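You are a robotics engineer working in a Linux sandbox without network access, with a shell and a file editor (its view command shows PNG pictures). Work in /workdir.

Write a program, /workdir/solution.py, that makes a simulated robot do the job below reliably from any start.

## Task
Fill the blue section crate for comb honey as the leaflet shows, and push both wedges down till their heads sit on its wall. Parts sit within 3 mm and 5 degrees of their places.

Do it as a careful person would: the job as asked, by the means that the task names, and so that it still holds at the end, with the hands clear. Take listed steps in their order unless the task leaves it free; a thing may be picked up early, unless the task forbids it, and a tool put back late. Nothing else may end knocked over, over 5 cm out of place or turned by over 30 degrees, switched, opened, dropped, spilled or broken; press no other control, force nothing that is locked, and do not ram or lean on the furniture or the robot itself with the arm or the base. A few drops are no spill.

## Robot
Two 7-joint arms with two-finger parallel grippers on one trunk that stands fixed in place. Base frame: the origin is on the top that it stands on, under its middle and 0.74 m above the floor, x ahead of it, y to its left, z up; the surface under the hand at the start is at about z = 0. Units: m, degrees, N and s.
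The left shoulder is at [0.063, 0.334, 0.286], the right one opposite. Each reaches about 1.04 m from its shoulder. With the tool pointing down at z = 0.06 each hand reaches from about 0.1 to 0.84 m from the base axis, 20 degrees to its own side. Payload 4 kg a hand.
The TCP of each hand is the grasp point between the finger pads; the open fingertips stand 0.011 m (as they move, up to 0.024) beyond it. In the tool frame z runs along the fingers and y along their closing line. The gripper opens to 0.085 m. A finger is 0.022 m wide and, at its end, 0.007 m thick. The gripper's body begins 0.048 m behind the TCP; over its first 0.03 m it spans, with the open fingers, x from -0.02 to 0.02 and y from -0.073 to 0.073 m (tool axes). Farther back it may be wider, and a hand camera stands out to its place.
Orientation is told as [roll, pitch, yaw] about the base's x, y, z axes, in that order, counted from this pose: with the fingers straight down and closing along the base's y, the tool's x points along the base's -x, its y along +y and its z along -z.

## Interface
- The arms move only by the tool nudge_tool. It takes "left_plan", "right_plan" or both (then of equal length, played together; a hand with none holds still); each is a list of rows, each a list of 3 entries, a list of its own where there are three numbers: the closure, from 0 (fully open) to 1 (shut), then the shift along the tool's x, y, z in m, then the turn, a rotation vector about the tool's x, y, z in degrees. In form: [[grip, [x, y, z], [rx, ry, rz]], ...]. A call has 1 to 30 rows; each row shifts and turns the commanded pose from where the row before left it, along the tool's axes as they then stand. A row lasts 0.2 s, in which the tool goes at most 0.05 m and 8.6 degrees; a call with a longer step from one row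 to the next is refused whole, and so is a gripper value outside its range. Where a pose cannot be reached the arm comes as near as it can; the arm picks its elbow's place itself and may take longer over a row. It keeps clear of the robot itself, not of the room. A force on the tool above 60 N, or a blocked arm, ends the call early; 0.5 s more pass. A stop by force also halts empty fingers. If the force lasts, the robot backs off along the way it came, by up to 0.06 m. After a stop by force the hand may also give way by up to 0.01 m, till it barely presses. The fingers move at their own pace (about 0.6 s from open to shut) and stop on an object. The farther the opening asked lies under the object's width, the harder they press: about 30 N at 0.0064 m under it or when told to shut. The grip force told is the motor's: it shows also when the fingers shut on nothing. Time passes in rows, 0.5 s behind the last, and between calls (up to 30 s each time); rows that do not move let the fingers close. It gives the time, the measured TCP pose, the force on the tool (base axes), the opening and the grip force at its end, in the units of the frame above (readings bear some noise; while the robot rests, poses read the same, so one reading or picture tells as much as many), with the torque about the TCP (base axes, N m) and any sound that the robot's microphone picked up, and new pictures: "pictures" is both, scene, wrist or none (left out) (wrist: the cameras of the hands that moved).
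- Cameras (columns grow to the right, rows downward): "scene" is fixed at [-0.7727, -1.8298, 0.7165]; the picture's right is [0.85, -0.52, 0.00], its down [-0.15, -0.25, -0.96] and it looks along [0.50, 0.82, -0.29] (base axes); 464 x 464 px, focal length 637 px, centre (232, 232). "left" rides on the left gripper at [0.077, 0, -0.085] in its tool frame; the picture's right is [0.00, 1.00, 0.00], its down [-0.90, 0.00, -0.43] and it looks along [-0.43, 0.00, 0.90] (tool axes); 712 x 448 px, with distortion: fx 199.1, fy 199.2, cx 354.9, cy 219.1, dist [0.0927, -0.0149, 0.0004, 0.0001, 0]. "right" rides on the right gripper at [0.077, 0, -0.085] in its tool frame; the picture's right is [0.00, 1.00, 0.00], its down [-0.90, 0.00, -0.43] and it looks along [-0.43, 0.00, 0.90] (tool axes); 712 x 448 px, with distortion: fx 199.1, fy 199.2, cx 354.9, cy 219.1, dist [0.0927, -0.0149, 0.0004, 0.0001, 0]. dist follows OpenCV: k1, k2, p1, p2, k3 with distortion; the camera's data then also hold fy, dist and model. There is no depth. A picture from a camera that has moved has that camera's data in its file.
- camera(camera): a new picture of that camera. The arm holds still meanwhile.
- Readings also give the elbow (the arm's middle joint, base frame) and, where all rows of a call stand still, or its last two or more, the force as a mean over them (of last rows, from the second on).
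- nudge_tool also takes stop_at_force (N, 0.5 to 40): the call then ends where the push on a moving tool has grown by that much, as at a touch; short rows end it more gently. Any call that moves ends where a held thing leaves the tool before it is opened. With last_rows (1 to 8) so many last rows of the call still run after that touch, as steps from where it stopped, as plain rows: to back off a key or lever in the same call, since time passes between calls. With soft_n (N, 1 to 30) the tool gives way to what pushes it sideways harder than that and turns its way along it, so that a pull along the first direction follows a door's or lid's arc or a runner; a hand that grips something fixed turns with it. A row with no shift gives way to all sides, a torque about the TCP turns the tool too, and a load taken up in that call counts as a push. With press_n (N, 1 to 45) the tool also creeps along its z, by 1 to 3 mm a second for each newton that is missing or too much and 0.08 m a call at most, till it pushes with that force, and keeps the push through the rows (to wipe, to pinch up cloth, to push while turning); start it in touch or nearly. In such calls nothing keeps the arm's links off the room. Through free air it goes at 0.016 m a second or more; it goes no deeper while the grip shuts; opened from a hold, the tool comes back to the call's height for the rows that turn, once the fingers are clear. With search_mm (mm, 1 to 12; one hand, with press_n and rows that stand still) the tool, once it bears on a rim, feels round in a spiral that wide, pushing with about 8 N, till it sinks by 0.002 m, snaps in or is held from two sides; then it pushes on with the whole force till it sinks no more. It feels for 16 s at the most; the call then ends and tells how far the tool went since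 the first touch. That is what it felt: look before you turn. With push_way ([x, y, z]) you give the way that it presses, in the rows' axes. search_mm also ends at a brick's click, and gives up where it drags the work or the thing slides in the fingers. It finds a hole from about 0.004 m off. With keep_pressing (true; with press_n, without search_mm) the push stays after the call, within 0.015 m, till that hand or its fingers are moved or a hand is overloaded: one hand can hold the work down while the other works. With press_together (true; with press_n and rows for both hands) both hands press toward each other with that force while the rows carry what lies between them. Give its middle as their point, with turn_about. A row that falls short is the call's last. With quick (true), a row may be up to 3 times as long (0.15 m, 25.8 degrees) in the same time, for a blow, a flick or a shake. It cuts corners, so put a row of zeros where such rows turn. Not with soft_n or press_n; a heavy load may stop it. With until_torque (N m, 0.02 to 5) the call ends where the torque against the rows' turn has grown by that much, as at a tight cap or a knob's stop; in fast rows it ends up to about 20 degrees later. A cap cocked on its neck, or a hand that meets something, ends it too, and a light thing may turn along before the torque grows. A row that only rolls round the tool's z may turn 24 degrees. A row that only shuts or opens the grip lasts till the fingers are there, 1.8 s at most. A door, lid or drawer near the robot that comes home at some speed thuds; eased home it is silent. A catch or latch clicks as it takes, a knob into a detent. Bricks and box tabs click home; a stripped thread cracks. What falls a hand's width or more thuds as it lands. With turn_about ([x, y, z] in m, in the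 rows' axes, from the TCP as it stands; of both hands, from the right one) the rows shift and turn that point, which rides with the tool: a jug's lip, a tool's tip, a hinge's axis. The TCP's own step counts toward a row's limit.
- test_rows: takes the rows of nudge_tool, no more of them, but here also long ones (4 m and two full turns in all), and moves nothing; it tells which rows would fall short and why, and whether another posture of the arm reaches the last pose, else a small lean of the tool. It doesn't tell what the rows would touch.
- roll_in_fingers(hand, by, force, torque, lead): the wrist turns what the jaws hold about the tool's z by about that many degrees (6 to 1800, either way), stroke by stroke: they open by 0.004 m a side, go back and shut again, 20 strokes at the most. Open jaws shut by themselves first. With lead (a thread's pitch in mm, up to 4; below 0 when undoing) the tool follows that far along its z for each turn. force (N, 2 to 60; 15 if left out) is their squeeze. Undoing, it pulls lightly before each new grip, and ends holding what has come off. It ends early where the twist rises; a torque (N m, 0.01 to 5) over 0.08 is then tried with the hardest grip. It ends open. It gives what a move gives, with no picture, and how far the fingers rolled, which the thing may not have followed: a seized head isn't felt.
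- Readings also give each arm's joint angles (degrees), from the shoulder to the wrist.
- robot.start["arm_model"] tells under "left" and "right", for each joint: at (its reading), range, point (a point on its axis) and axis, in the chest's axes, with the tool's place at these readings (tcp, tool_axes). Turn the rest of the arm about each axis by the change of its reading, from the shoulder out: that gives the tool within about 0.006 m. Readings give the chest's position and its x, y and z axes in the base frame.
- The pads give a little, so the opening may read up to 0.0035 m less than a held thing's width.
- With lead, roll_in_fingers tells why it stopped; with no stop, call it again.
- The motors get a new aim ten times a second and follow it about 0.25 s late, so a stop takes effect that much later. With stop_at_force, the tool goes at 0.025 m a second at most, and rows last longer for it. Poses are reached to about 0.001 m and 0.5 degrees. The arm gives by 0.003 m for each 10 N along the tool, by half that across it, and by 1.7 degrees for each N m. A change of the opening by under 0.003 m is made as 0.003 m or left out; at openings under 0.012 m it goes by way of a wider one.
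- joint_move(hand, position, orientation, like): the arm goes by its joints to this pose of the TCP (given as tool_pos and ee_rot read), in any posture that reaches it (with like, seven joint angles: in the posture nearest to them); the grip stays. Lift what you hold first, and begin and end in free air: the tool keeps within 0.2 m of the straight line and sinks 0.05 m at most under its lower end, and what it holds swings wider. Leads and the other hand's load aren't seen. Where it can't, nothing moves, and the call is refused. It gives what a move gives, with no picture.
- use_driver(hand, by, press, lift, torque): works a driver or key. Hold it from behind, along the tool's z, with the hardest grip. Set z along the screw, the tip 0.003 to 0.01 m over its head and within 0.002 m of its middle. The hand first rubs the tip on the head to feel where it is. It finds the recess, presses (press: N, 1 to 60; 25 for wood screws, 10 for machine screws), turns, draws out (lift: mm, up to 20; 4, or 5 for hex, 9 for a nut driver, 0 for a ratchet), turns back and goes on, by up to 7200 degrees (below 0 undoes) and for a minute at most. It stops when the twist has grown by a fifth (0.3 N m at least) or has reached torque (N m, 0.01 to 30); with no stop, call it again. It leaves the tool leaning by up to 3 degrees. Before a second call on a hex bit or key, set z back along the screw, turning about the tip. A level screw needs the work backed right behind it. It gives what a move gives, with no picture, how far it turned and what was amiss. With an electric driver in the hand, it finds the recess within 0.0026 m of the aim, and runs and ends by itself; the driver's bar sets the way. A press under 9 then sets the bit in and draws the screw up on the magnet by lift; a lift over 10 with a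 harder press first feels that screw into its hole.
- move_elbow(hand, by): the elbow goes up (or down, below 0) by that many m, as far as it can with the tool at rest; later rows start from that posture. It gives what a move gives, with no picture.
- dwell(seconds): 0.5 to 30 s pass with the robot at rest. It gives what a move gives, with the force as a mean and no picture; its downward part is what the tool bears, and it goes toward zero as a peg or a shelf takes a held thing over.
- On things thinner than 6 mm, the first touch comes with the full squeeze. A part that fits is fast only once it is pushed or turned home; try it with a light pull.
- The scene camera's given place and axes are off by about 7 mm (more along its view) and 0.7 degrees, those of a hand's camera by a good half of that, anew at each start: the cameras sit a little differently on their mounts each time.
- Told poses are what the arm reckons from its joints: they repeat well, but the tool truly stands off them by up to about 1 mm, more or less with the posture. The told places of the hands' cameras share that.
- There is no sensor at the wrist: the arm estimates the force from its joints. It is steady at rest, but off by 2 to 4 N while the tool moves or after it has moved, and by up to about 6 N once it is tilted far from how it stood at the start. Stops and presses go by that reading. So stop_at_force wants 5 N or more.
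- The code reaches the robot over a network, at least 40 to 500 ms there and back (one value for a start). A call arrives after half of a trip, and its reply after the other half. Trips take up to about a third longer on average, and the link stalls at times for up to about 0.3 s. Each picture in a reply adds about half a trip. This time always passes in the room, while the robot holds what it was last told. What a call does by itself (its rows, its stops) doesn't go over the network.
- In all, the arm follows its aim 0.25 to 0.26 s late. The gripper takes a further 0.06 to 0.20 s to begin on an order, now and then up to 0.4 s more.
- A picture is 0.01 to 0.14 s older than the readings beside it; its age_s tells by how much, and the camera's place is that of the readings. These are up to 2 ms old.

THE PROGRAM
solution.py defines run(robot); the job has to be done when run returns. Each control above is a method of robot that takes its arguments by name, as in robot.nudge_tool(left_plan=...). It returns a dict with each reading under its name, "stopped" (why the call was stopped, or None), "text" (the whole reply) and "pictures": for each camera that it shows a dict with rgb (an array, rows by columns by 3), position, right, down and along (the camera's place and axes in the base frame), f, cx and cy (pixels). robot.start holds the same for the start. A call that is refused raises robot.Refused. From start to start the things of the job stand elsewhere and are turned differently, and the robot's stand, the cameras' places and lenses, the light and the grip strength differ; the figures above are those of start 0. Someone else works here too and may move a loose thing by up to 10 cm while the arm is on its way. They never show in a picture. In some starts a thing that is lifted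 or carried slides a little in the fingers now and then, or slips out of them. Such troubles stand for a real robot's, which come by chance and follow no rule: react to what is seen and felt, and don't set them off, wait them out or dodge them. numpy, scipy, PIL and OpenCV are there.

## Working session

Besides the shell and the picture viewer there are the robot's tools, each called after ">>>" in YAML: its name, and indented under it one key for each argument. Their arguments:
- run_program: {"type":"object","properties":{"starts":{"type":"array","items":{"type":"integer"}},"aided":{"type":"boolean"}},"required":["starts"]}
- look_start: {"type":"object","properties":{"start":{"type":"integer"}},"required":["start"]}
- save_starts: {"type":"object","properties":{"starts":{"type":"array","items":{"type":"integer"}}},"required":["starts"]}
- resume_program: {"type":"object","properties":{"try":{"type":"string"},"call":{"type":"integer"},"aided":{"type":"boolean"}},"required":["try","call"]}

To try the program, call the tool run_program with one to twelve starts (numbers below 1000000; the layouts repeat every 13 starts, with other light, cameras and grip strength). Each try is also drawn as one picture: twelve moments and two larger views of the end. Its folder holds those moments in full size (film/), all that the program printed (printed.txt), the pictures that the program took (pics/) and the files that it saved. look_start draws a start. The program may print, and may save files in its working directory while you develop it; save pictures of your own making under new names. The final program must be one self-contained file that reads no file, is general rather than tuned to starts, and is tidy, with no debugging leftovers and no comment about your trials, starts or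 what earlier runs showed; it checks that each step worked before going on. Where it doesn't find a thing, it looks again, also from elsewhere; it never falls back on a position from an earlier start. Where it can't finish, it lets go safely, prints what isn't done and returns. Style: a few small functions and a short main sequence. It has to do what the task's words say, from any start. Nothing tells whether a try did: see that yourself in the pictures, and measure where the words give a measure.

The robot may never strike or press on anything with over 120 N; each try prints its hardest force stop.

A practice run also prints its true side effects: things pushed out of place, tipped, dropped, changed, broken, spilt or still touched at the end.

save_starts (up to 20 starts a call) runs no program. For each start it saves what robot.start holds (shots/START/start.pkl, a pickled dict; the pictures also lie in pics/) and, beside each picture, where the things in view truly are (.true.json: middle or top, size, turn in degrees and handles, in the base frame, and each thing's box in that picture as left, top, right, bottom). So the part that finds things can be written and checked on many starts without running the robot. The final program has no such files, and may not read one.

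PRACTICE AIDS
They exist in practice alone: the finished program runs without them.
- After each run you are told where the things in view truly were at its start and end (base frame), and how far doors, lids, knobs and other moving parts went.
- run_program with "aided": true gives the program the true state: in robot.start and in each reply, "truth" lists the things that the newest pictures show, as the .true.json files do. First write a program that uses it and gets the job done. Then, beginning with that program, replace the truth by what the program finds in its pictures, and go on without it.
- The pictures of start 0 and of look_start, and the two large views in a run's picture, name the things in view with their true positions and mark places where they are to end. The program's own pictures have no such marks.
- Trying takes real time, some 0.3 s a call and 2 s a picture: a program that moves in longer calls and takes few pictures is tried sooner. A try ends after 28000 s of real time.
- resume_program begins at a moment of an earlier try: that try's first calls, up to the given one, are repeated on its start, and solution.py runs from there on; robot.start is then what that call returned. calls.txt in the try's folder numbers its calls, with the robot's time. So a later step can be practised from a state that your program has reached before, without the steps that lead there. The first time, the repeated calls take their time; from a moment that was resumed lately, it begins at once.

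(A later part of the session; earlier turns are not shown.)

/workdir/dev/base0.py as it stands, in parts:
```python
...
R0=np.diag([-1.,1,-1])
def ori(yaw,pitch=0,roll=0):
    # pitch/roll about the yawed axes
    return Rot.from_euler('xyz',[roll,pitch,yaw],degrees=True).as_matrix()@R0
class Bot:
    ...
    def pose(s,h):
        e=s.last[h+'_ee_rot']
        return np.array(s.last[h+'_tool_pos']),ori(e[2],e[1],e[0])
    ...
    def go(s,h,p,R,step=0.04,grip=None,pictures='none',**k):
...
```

View /workdir/pics/t.png

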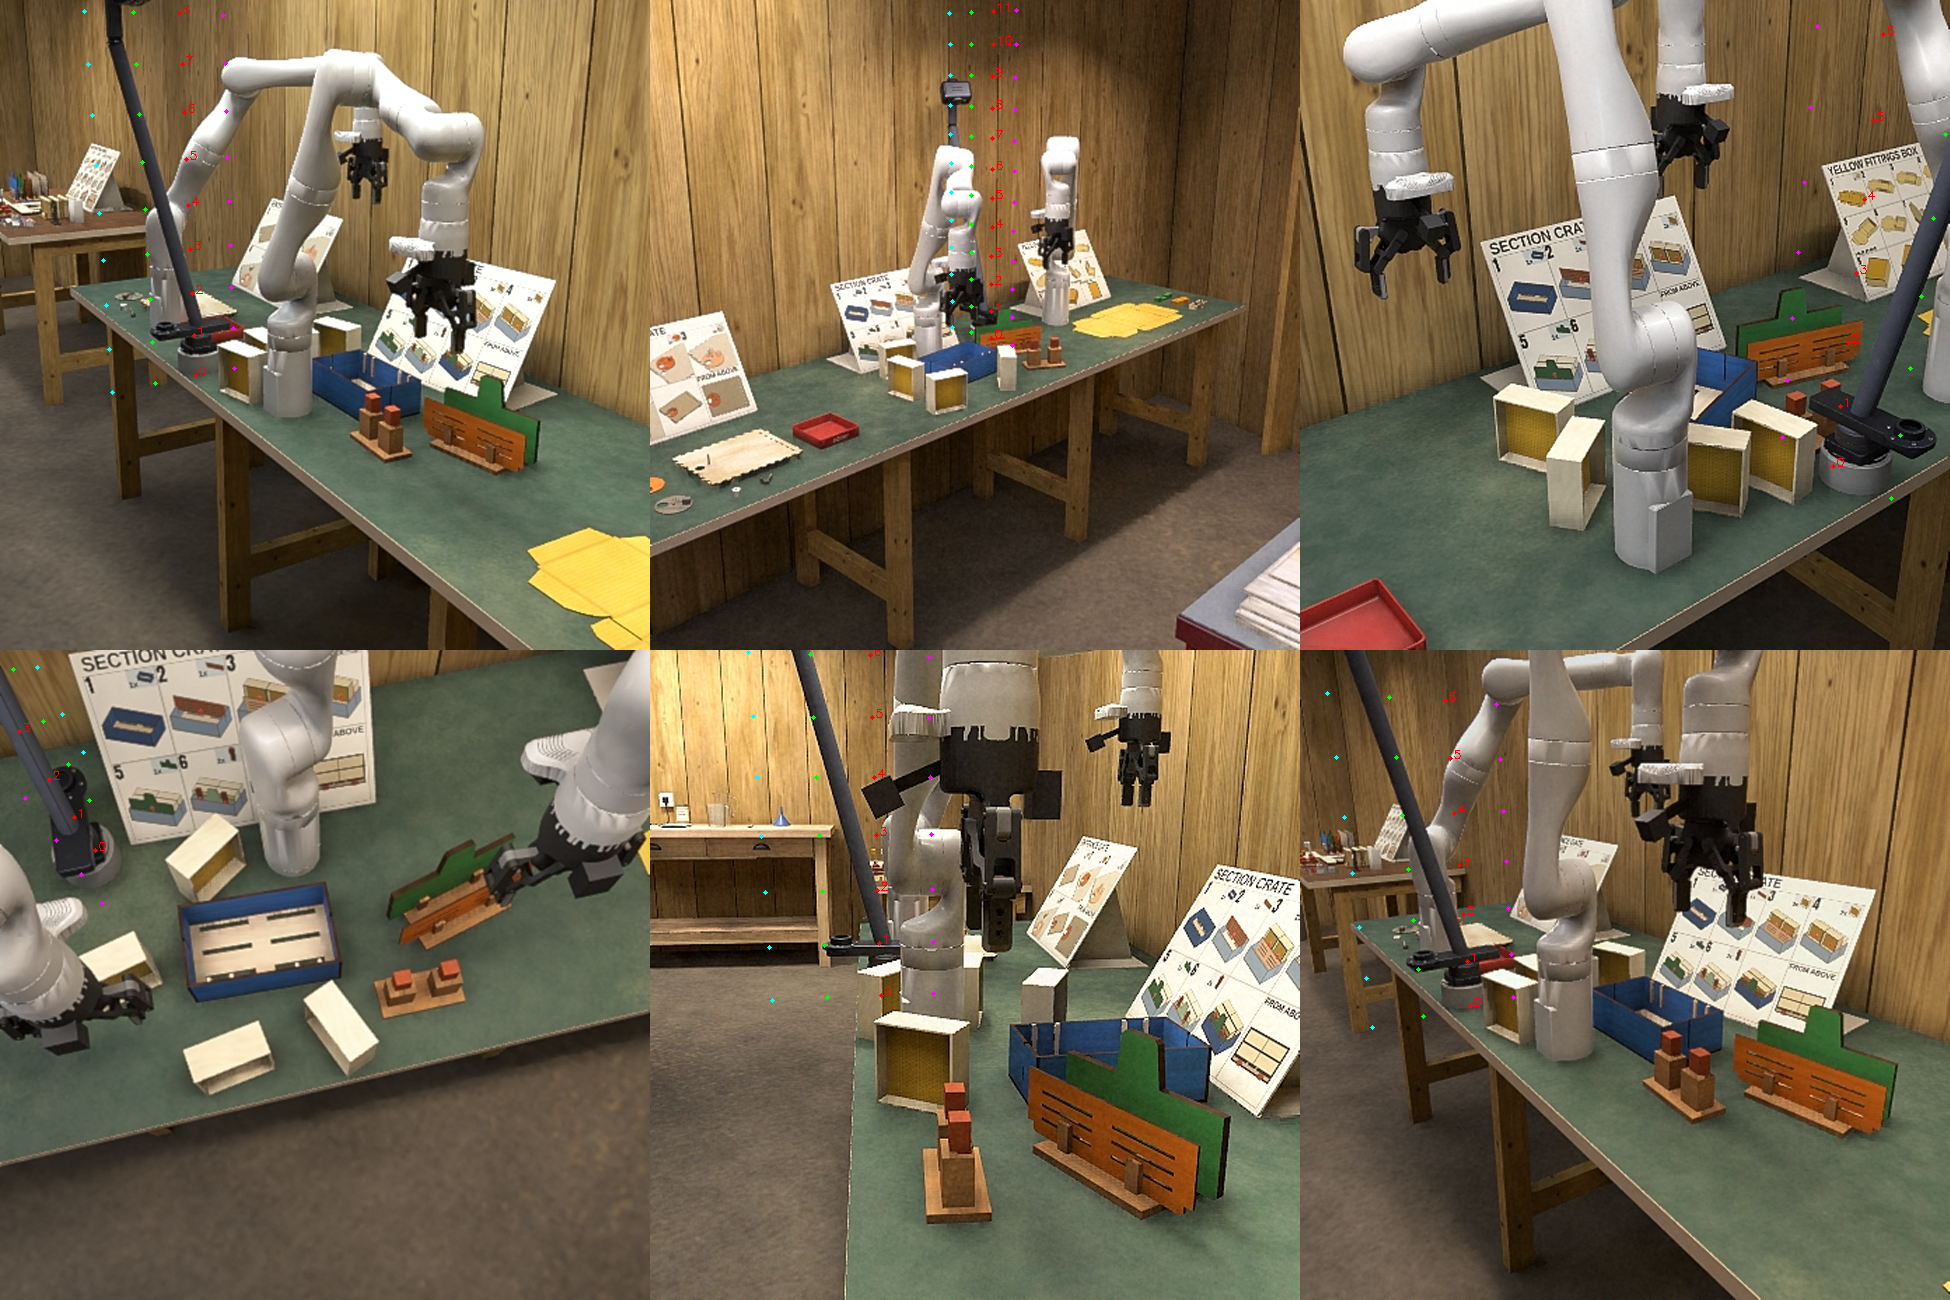

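```bash
cd /workdir; cat > dev/kin1.py <<'E'
SIGN={'left':np.array([-1,1,1,1,1,1,1.]),'right':np.array([1,1,-1,1,-1,1,-1.])}
SH={'left':np.array([0.06,0.33,0.2857]),'right':np.array([0.06,-0.33,0.2857])}
UP,FORE,HAND=0.4208,0.3144,0.3095
LIM=np.array([[-175,175],[-126,126],[-175,175],[2,145],[-175,175],[-117,117],[-175,175.]])
def rz(a):
    c,s=np.cos(a),np.sin(a);o=np.zeros_like(c)
    return np.stack([c,-s,o,s,c,o,o,o,o+1],-1).reshape(np.shape(a)+(3,3))
def ry(a):
    c,s=np.cos(a),np.sin(a);o=np.zeros_like(c)
    return np.stack([c,o,s,o,o+1,o,-s,o,c],-1).reshape(np.shape(a)+(3,3))
def ik(h,p,R,psi=np.radians(np.arange(-80,81,10.))):
    d=p-HAND*R[:,2]-SH[h];L=np.linalg.norm(d)
    if not 0.2<L<UP+FORE: return np.zeros((0,7))
    n=d/L;side=np.cross([0,0,1],n);side/=np.linalg.norm(side);up=np.cross(n,side)
    ca=(UP**2+L**2-FORE**2)/(2*UP*L)
    u=ca*n+np.sqrt(1-ca*ca)*(np.cos(psi)[:,None]*up+np.sin(psi)[:,None]*side)
    f=(d-UP*u)/FORE
    out=[]
    for s2 in (1,-1):
        a1=np.arctan2(s2*u[:,1],s2*u[:,0]);a2=s2*np.arccos(u[:,2])
        R2=rz(a1)@ry(a2);g=np.einsum('nji,nj->ni',R2,f)
        a3=np.arctan2(g[:,1],g[:,0]);a4=np.arccos(g[:,2])
        M=(R2@rz(a3)@ry(a4)).transpose(0,2,1)@R@np.diag([-1,-1,1])
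        for s6 in (1,-1):
            a5=np.arctan2(s6*M[:,1,2],s6*M[:,0,2]);a6=s6*np.arccos(M[:,2,2]);a7=np.arctan2(s6*M[:,2,1],-s6*M[:,2,0])
            out.append(np.degrees(np.c_[a1,a2,a3,a4,a5,a6,a7])*SIGN[h])
    return np.vstack(out)
def jm(b,h,p,R):
    q=ik(h,np.array(p),R); m=np.minimum(q-LIM[:,0],LIM[:,1]-q).min(1)
    c=np.abs(q[:,2])+0.3*np.abs(q[:,4])+1000*(m<5)
    q=q[c.argmin()]
    e=Rot.from_matrix(R@R0).as_euler('xyz',degrees=True)
    t=b.last['time']
    b.last=b.r.joint_move(hand=h,position=list(map(float,p)),orientation=e.tolist(),like=q.tolist())
    pp,Rq=b.pose(h)
    print('jm',h,q.round(1),b.last[h+'_joint angles'],np.round((pp-p)*1000,1),np.round(np.degrees(Rot.from_matrix(Rq@R.T).as_rotvec()),1),round(b.last['time']-t,1),b.last['stopped'])
E
cat dev/base0.py dev/kin1.py > solution.py; cat >> solution.py <<'E'
def shot(b,h,name):
    r=b.r.camera(camera=h)
    r['state']={k:v for k,v in b.last.items() if k not in('pictures',)}
    pickle.dump(r,open(name+'.pkl','wb'))
def grip(b,h,g):
    b.last=b.r.nudge_tool(**{h+'_plan':[[g,[0,0,0],[0,0,0]]]},pictures='none'); b.grip[h]=g
def view(b,P,dist,dz=0.):
    # right camera, level, looking along +y at P
    R=ori(90,-(95-25.6))
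    c=np.array(P)+[0,-dist,dz]
    return c-R@np.array([0.077,0,-0.085]),R
def run(robot):
    b=Bot(robot)
    T={}
    for t in robot.start['truth']: T.setdefault(t['name'],[]).append(t)
    h='left'
    w=min(T['wedge'],key=lambda t:t['centre'][1]); wc=np.array(w['centre']); wy=w['yaw']
    b.go(h,[0.45,0.35,0.36],ori(0))
    jm(b,h,[wc[0],wc[1],0.25],ori(wy+90))
    b.go(h,[wc[0],wc[1],0.125],ori(wy+90),grip=0.45)
    shot(b,h,'w0')
    b.go(h,[wc[0],wc[1],0.1],ori(wy+90),step=0.01)
    grip(b,h,1)
    shot(b,h,'w1')
    b.go(h,[wc[0],wc[1],0.3],ori(wy+90),step=0.02)
    P=np.array([0.56,0.1,0.33])
    jm(b,h,P,ori(180))
    shot(b,h,'w2')
    jm(b,'right',*view(b,P,0.3,-0.03))
    b.go('right',*view(b,P,0.15,0.0))
    for i,y in enumerate([180,135,90,45]):
        b.go(h,P,ori(y))
        shot(b,'right',f'x{i}')
    b.go('right',*view(b,P,0.2,0.13))
    shot(b,'right','x4')
    b.go(h,P,ori(90)); shot(b,'right','x5')
    b.go(h,P,ori(180)); shot(b,'right','x6')
    b.go('right',*view(b,P,0.3,0.0))
    b.go(h,[wc[0],wc[1],0.3],ori(wy+90))
    b.go(h,[wc[0],wc[1],0.101],ori(wy+90),step=0.01,stop_at_force=8)
    grip(b,h,0.45)
    b.go(h,[wc[0],wc[1],0.25],ori(wy+90))
    b.go(h,P,ori(90))
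    b.go('right',*view(b,P,0.2,0.13))
    for i,g in enumerate([0,0.3,0.85,1]):
        grip(b,h,g); shot(b,'right',f'g{i}'); shot(b,h,f'h{i}')
    b.go('right',*view(b,P,0.3,0.0))
    for nm,z,k,off in [('follower board',0.145,'f',0),('slotted separator',0.092,'s',0.0)]:
        s=T[nm][0]; c=np.array(s['centre']); y=s['yaw']
        if k=='s': c[:2]+=0.055*np.array([np.cos(np.radians(y)),np.sin(np.radians(y))])
        b.go(h,[c[0],c[1],0.25],ori(y+180),grip=0.75 if k=='s' else 0.65)
        shot(b,h,k+'0')
        b.go(h,[c[0],c[1],z],ori(y+180),step=0.01,stop_at_force=8)
        shot(b,h,k+'1')
        g=b.grip[h]
        grip(b,h,1)
        b.go(h,[c[0],c[1],0.33],ori(y+180),step=0.02)
        shot(b,h,k+'2')
        b.go(h,P,ori(180))
        b.go('right',*view(b,P,0.16,0.0)); shot(b,'right',k+'3')
        b.go('right',*view(b,P+[0.06,0,0],0.16,0.0)); shot(b,'right',k+'4')
        b.go('right',*view(b,P,0.3,0.0))
        b.go(h,[c[0],c[1],0.33],ori(y+180))
        b.go(h,[c[0],c[1],z+0.001],ori(y+180),step=0.01,stop_at_force=8)
        grip(b,h,g)
        b.go(h,[c[0],c[1],0.25],ori(y+180))
E
```

```text
(no output)
```

>>> run_program:
  starts: [5]
  aided: true

```text
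start 5: the program ran to its end; ended at 150 s after 80 calls; force stops 0; side effects: none; picture: runs/006_start5/film.png
truly, at the start (base frame, m): section crate middle [0.587, 0.178, 0.038], turned 44.0 degrees; slotted separator middle [0.628, 0.498, 0.047], turned 59.0 degrees; honey section middle [0.418, -0.05, 0.054], turned 71.0 degrees; honey section middle [0.351, 0.063, 0.054], turned -137.0 degrees; honey section middle [0.385, 0.25, 0.054], turned 70.0 degrees; honey section middle [0.508, 0.347, 0.054], turned 131.0 degrees; follower board middle [0.585, 0.523, 0.078], turned 59.0 degrees; wedge middle [0.635, 0.372, 0.051], turned 30.0 degrees; wedge middle [0.696, 0.408, 0.051], turned 30.0 degrees; section crate leaflet middle [0.332, 0.579, 0.133], turned 47.0 degrees; board rack middle [0.606, 0.51, 0.021], turned 59.0 degrees; wedge rack middle [0.667, 0.388, 0.03], turned 30.0 degrees
truly, at the end (base frame, m): section crate middle [0.587, 0.178, 0.038], turned 44.0 degrees; slotted separator middle [0.628, 0.499, 0.047], turned 59.0 degrees; honey section middle [0.418, -0.05, 0.054], turned 71.0 degrees; honey section middle [0.351, 0.063, 0.054], turned -137.0 degrees; honey section middle [0.385, 0.25, 0.054], turned 70.0 degrees; honey section middle [0.508, 0.347, 0.054], turned 131.0 degrees; follower board middle [0.584, 0.524, 0.078], turned 59.0 degrees; wedge middle [0.634, 0.374, 0.051], turned 30.0 degrees; wedge middle [0.695, 0.408, 0.051], turned 30.0 degrees; board rack middle [0.606, 0.511, 0.021], turned 59.0 degrees; wedge rack middle [0.666, 0.389, 0.03], turned 30.0 degrees; section crate leaflet middle [0.332, 0.579, 0.133], turned 47.0 degrees; yellow fittings box lid flap middle [0.953, 0.693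, 0.002], turned to 0.0 degrees (shut 90.0, open 0.0)
truly, parts that move: yellow fittings box lid flap turns from 90 (shut) to 0 (open) degrees: 0 at the start, 0 to 0 on the way, 0 at the end; yellow fittings box lid turns from 90 (shut) to 0 (open) degrees: 0 at the start, 0 to 0 on the way, 0 at the end; yellow fittings box right lid wing turns from 90 (shut) to 0 (open) degrees: 0 at the start, 0 to 0 on the way, 0 at the end
3, 2.6] w 0.0856 0.8 J [7.6, 41.0, -3.8, 72.1, -71.4, 74.2, -71.0] None t 98.1
right go [ 0.56   -0.0933  0.3722] err [10.4 -4.8 -0.4] [-0.1  0.1 -1.8] F [-2.9, 1.5, 1.0] w 0.0852 0.0 J [-7.7, 33.4, -1.6, 86.3, -68.9, 83.2, -60.9] None t 100.4
left go [0.585 0.523 0.33 ] err [ 0.8  0.4 -1.1] [-0.1 -0.2 -0.2] F [-0.4, 0.8, -1.4] w 0.01 32.7 J [-13.0, 35.8, 16.7, 52.8, -9.8, 92.4, -32.6] None t 103.3
left go [0.585 0.523 0.146] err [ 0.9 -0.7 30.2] [-0.1 -0.  -0.3] F [-1.4, 2.0, -2.8] w 0.01 32.6 J [-12.0, 40.2, 15.5, 73.4, -10.9, 67.7, -30.7] stopped in row 17 (left hand): the force on the tool changed by as much as was asked; the commanded pose now lies on the row's line, as far along as the tool got t 110.4
left go [0.585 0.523 0.25 ] err [ 0.6  0.  -1.3] [-0.1  0.1  0.2] F [-1.4, 0.3, -0.8] w 0.0304 0.2 J [-12.1, 37.1, 16.2, 65.3, -10.0, 79.0, -32.1] None t 113.1
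left go [0.6563 0.5451 0.25  ] err [-0.1 -0.4  1.3] [-0.1  0.2  0.3] F [-0.2, 1.6, -1.4] w 0.0212 0.0 J [-14.9, 49.7, 15.8, 40.4, -12.1, 91.2, -34.2] None t 114.1
left go [0.6563 0.5451 0.092 ] err [ 0.3  0.4 -0.3] [ 0.  -0.4 -0.3] F [-2.9, -0.5, -0.9] w 0.0212 0.1 J [-13.9, 55.2, 14.4, 59.0, -13.0, 66.9, -31.4] None t 122.0
left go [0.6563 0.5451 0.33  ] err [ 1.5 -0.4  1. ] [ 0.4  0.2 -0.3] F [-0.2, 0.3, -2.2] w 0.0028 28.0 J [-17.5, 53.6, 15.2, 16.9, -12.5, 110.1, -36.5] None t 126.3
left go [0.56 0.1  0.33] err [ 1.5 -1.3  1.6] [-0.2 -0.1  0.4] F [-0.5, 0.8, 0.0] w 0.0028 27.9 J [25.1, 34.3, 1.2, 54.3, -0.8, 91.2, -24.5] None t 129.5
right go [0.56   0.0467 0.3722] err [ 0.2 -2.   0.1] [ 0.1 -0.1 -0.1] F [-0.7, 0.1, 1.2] w 0.0852 0.0 J [5.8, 34.0, -6.1, 85.7, -73.6, 69.3, -65.0] None t 131.6
right go [0.62   0.0467 0.3722] err [-14.    7.    0.3] [0.1 0.1 2.1] F [-26.9, 0.6, 1.4] w 0.0856 1.0 J [6.6, 41.1, -5.5, 72.1, -70.5, 73.2, -71.2] None t 132.7
right go [ 0.56   -0.0933  0.3722] err [ 9.4 -4.8  0.8] [-0.3 -0.1 -1.9] F [-1.2, 0.3, 0.8] w 0.0852 0.1 J [-8.7, 33.1, -3.4, 86.6, -68.3, 82.2, -61.1] None t 134.2
left go [0.6563 0.5451 0.33  ] err [ 2.5 -0.7  0.2] [-0.2  0.1 -0.3] F [-0.7, 0.1, 1.0] w 0.0028 28.4 J [-17.9, 54.1, 14.5, 15.9, -12.6, 110.6, -36.6] None t 137.3
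left go [0.6563 0.5451 0.093 ] err [-0.9  1.1 -0.3] [0.3 0.2 0.2] F [1.5, -0.1, -0.7] w 0.0028 27.8 J [-13.5, 55.3, 15.2, 58.6, -13.1, 67.5, -31.8] None t 147.5
left go [0.6563 0.5451 0.25  ] err [-0.8  1.1  0.4] [-0.  -0.2 -0.3] F [-0.4, 0.9, -4.1] w 0.0208 0.0 J [-14.9, 49.1, 15.8, 41.8, -12.0, 90.0, -33.4] None t 149.9
```

```bash
cd /workdir; R=runs/006_start5; grep jm $R/printed.txt; cat > dev/rect.py <<'E'
import pickle,cv2,numpy as np
def load(f,h=None):
    d=pickle.load(open(f,'rb')); return list(d['pictures'].values())[0],d.get('state')
def proj(p,X):
    d=X-p['position']; z=d@p['along']; x=d@p['right']/z; y=d@p['down']/z
    k1,k2,p1,p2,_=p['dist']; r=x*x+y*y; g=1+k1*r+k2*r*r
    return np.stack([p['cx']+p['f']*(x*g+2*p1*x*y+p2*(r+2*x*x)),p['cy']+p['fy']*(y*g+p1*(r+2*y*y)+2*p2*x*y)],-1)
def rect(p,O,ex,ey,xr,yr,s,grid=10,gain=1):
    """mm ranges, s px/mm; ey is up"""
    xs=np.arange(xr[0],xr[1],1/s);ys=np.arange(yr[1],yr[0],-1/s)
    X=np.array(O)+xs[None,:,None]*np.array(ex)/1000+ys[:,None,None]*np.array(ey)/1000
    u=proj(p,X).astype(np.float32)
    im=cv2.remap(p['rgb'][...,::-1],u[...,0]-0.5,u[...,1]-0.5,cv2.INTER_CUBIC)
    if gain!=1: im=(255*(im/255.)**(1/gain)).astype(np.uint8)
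    for gx in range(-300,300,grid):
        for gy in range(-300,300,grid):
            cv2.circle(im,(int(round((gx-xr[0])*s)),int(round((yr[1]-gy)*s))),1,(255,0,255) if gx and gy else (0,255,255),-1)
        if gx%(2*grid)==0:
            cv2.putText(im,str(gx),(int((gx-xr[0])*s)-8,10),0,0.4,(255,255,0));cv2.putText(im,str(gx),(0,int((yr[1]-gx)*s)+4),0,0.4,(255,255,0))
    return im
E
python3 - <<'E'
import sys; sys.path.insert(0,'/workdir/dev')
from rect import *
R='/workdir/runs/006_start5/'
o=[]
for n in ['x0','x1','x2']:
    p,s=load(R+n+'.pkl'); o.append(rect(p,s['left_tool_pos'],[1,0,0],[0,0,1],(-30,30),(-100,10),7,gain=1.5))
top=np.hstack(o)
o=[]
for n in ['x4','g0','g1','g3']:
    p,s=load(R+n+'.pkl'); print(s['left_gripper_width']); o.append(rect(p,s['left_tool_pos'],[1,0,0],[0,0,1],(-100,100),(-30,220),2.4,gain=2.2))
bot=np.hstack(o)
W=max(top.shape[1],bot.shape[1])
cv2.imwrite('/workdir/pics/t.png',np.vstack([np.pad(i,((0,0),(0,W-i.shape[1]),(0,0))) for i in (top,bot)]))
E
```

```text
jm left [-4.2 39.3 -0.  60.2  0.  80.5 64.2] [-5.1, 39.3, -1.6, 60.4, 1.1, 80.3, 63.8] [ 0.1  0.  -0.3] [ 0.  -0.1 -0.2] 13.2 None
jm left [ 24.7  34.1   0.   54.9  -0.   91.  -24.7] [24.7, 34.2, 0.5, 54.8, -0.4, 91.1, -24.4] [0.  0.4 0. ] [0.  0.1 0. ] 5.3 None
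jm right [ -6.1  35.4  -0.   89.1 -69.6  83.3 -55.7] [-7.0, 35.4, -1.3, 89.0, -68.8, 82.7, -55.6] [-0.3 -0.1 -0.2] [-0.2 -0.3  0.2] 10.6 None
0.024
0.0848
0.06
0.0
```

View /workdir/pics/t.png

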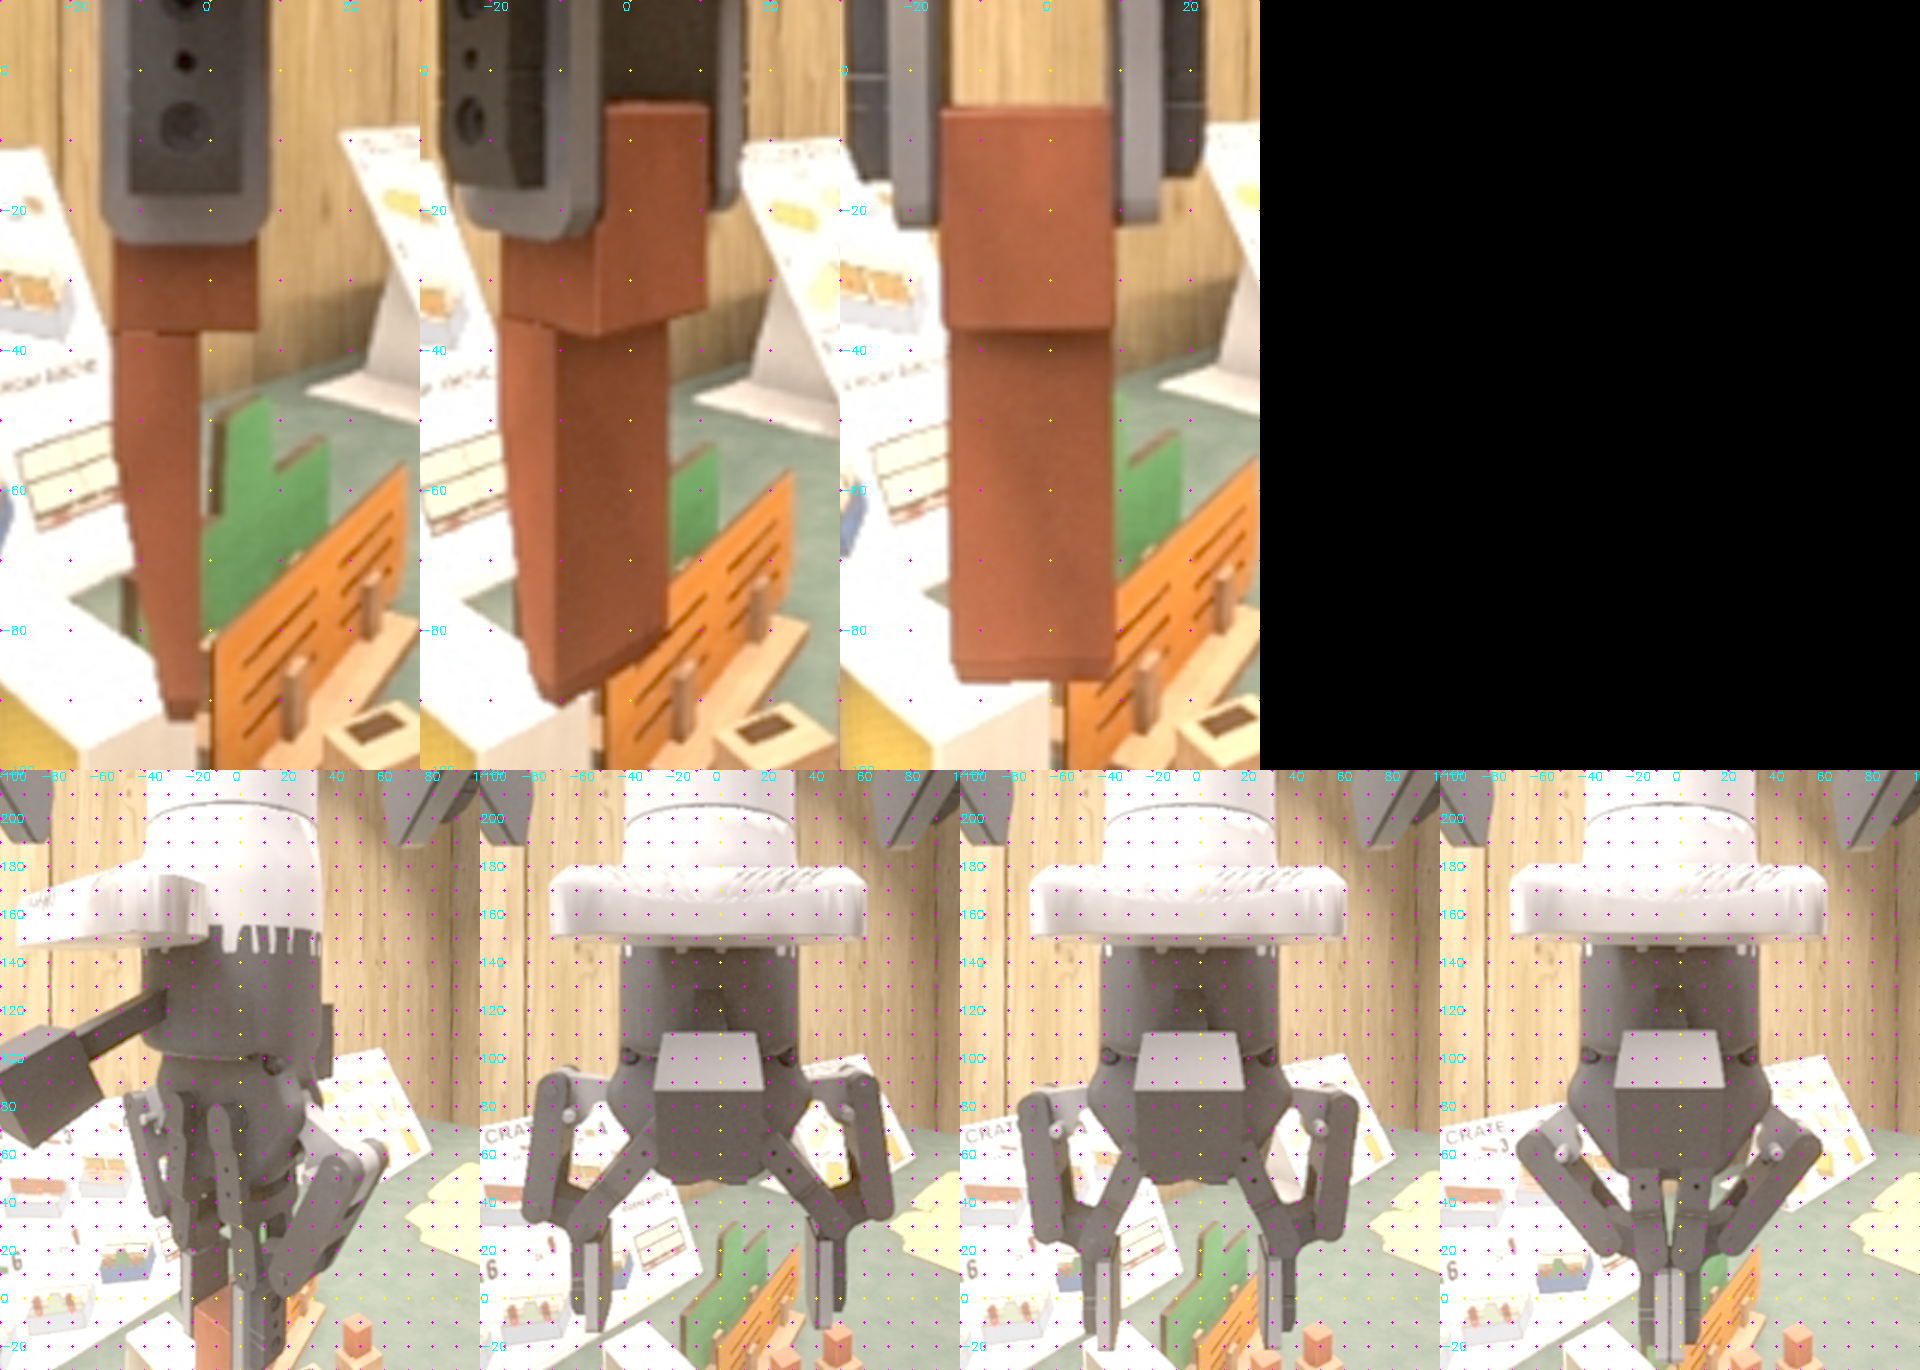

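```bash
cd /workdir; python3 - <<'E'
import sys; sys.path.insert(0,'/workdir/dev')
from rect import *
from base0 import ori,Rot
np.set_printoptions(precision=2,suppress=True)
R='/workdir/runs/006_start5/'
for n in ['w0','w1','w2','h0','h3','f0','f1','f2','s0','s2','x0','x4','f3']:
    d=pickle.load(open(R+n+'.pkl','rb')); h=list(d['pictures'])[0]; p=d['pictures'][h]; s=d['state']; e=s[h+'_ee_rot']; T=ori(e[2],e[1],e[0])
    print(n,h,T.T@(p['position']-s[h+'_tool_pos'])*1000, (T.T@p['along']).round(4).tolist(),(T.T@p['right']).round(4).tolist())
o=[]
for n in ['f3','s3']:
    p,s=load(R+n+'.pkl'); o.append(rect(p,s['left_tool_pos'],[1,0,0],[0,0,1],(-120,190) if n=='s3' else (-155,155),(-150,10) if n=='f3' else (-100,10),5,gain=1.2))
cv2.imwrite('/workdir/pics/t.png',np.vstack(o))
E
```

```text
w0 left [ 77.36  -0.89 -85.44] [-0.4307, 0.001, 0.9025] [0.0009, 1.0001, -0.0007]
w1 left [ 77.58  -0.86 -85.5 ] [-0.4315, 0.0011, 0.9022] [0.0006, 1.0, -0.001]
w2 left [ 77.95   0.4  -85.34] [-0.4306, 0.0009, 0.9026] [0.0008, 1.0, -0.0006]
h0 left [ 76.9   -0.83 -85.3 ] [-0.4297, 0.0014, 0.9029] [0.0002, 1.0, -0.0015]
h3 left [ 77.25  -1.13 -85.47] [-0.4309, 0.0017, 0.9023] [0.0003, 1.0, -0.0017]
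f0 left [ 77.66   0.73 -85.  ] [-0.4305, -0.0016, 0.9026] [0.0004, 1.0, 0.002]
f1 left [ 77.45   0.97 -85.5 ] [-0.4311, -0.0013, 0.9024] [0.0008, 1.0, 0.0019]
f2 left [ 77.09   1.19 -85.31] [-0.4312, -0.0006, 0.9023] [0.0001, 1.0, 0.0007]
s0 left [ 77.18   1.07 -84.77] [-0.4309, -0.0005, 0.9024] [-0.001, 1.0, 0.0001]
s2 left [ 77.14   0.67 -85.34] [-0.4302, 0.0005, 0.9027] [0.0008, 0.9999, -0.0002]
x0 right [ 77.13  -0.58 -84.12] [-0.4306, -0.0011, 0.9026] [-0.0012, 1.0, 0.0006]
x4 right [ 77.1   -0.92 -84.57] [-0.4319, 0.0007, 0.9019] [0.0004, 1.0001, -0.0006]
f3 right [ 77.34  -0.88 -84.35] [-0.4307, 0.0004, 0.9025] [-0.0009, 1.0, -0.0009]
```

View /workdir/pics/t.png

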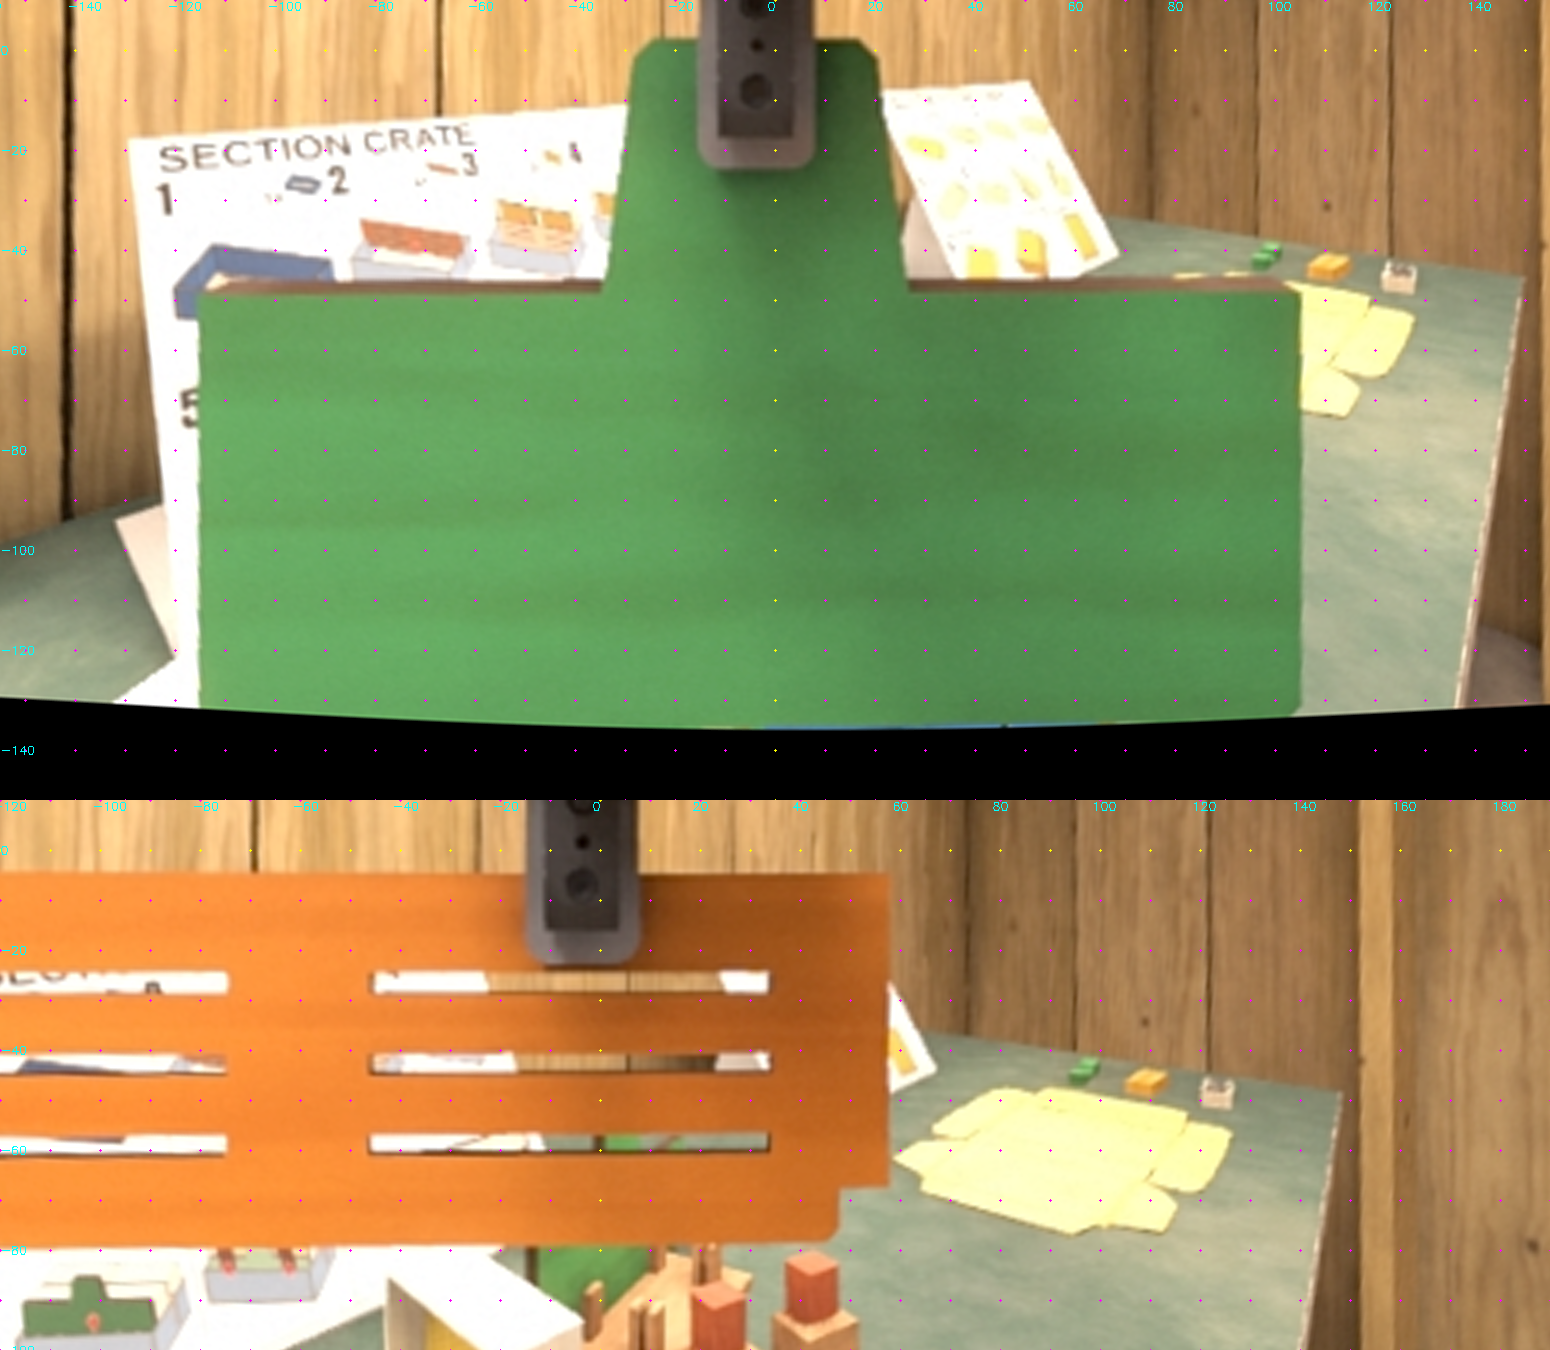

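```bash
cd /workdir; python3 - <<'E'
import sys; sys.path.insert(0,'/workdir/dev')
from rect import *
R='/workdir/runs/003_start12/'
y=np.radians(-177);ex=np.array([np.cos(y),np.sin(y),0]);ey=np.array([-np.sin(y),np.cos(y),0]);ez=np.array([0,0,1.]);C=np.array([0.275,-0.481,0])
p0,_=load(R+'c0.pkl');p1,_=load(R+'c1.pkl');p2,_=load(R+'c2.pkl')
a=rect(p2,C+0.075*ez,ex,ey,(-125,125),(-78,78),5,gain=1.7)
b=rect(p1,C-0.0625*ey,ex,ez,(-125,125),(-5,85),5,gain=1.7)
c=rect(p0,C-0.11*ex,ey,ez,(-72,72),(-5,85),4,gain=1.9)
d=rect(p1,C+0.11*ex,ey,ez,(-72,72),(-5,85),4,gain=1.9)
e=rect(p1,C+0.004*ez,ex,ey,(-120,120),(-72,72),2.4,gain=1.2)
L=np.vstack([a,b]);Rr=np.vstack([c,d,e]);Rr=np.pad(Rr,((0,L.shape[0]-Rr.shape[0]),(0,0),(0,0)))
cv2.imwrite('/workdir/pics/t.png',np.hstack([L,Rr]))
E
```

```text
(no output)
```

View /workdir/pics/t.png

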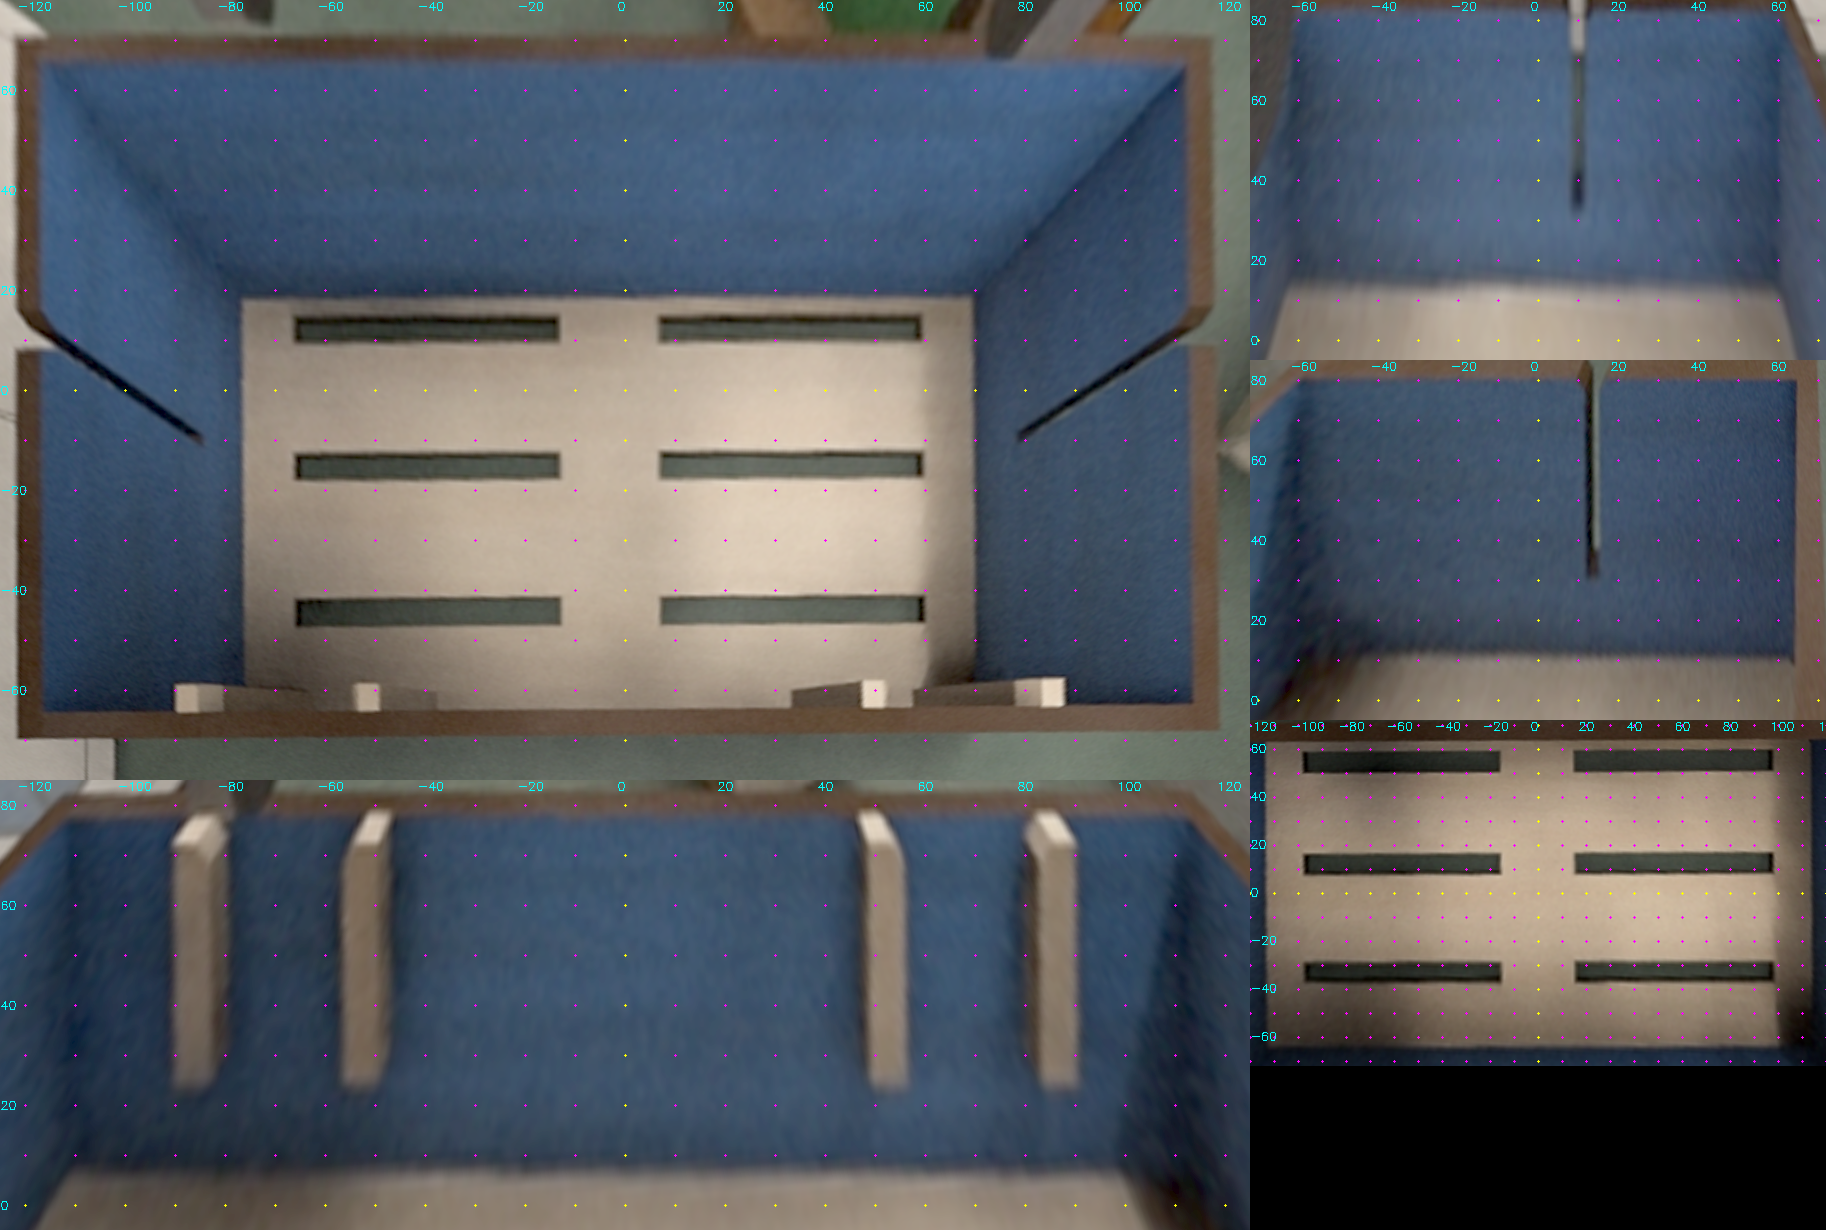

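```bash
cd /workdir
python3 - <<'E'
import sys; sys.path.insert(0,'/workdir/dev')
from rect import *
out=[]
xs=np.arange(1.0,-0.5,-0.005);ys=np.arange(1.1,-1.1,-0.005)
X=np.stack(np.broadcast_arrays(xs[:,None],ys[None,:],0.),-1)
for s in [0,1,2,3,4,5,6,20,8,9,10,11,12,14,33]:
    d=pickle.load(open(f'/workdir/shots/{s}/start.pkl','rb'))
    acc=np.zeros(X.shape,np.uint8)
    for c in ['scene','left','right']:
        p=d['pictures'][c]; p.setdefault('dist',[0]*5);p.setdefault('fy',p['f'])
        u=proj(p,X).astype(np.float32); D=X-p['position'];z=D@p['along']
        im=cv2.remap(p['rgb'][...,::-1],u[...,0],u[...,1],cv2.INTER_LINEAR)
        ok=(z>0.45*np.linalg.norm(D,axis=-1))&(im.max(-1)>0)
        if c!='scene': ok&=(u[...,1]<255)
        acc[ok]=im[ok]
    for x in np.arange(-0.4,1,0.2):
        for y in np.arange(-1,1.1,0.2): cv2.circle(acc,(int((1.1-y)/0.005),int((1-x)/0.005)),1,(255,0,255),-1)
    for y in (-.33,.33): cv2.circle(acc,(int((1.1-y)/0.005),int((1-0.06)/0.005)),9,(0,0,255),1)
    cv2.putText(acc,str(s),(3,14),0,0.6,(255,255,0),2)
    out.append(acc)
out.append(out[0]*0)
cv2.imwrite('/workdir/pics/t.png',np.vstack([np.hstack(out[i:i+4]) for i in range(0,16,4)]))
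E
```

```text
<stdin>:11: RuntimeWarning: overflow encountered in cast
```

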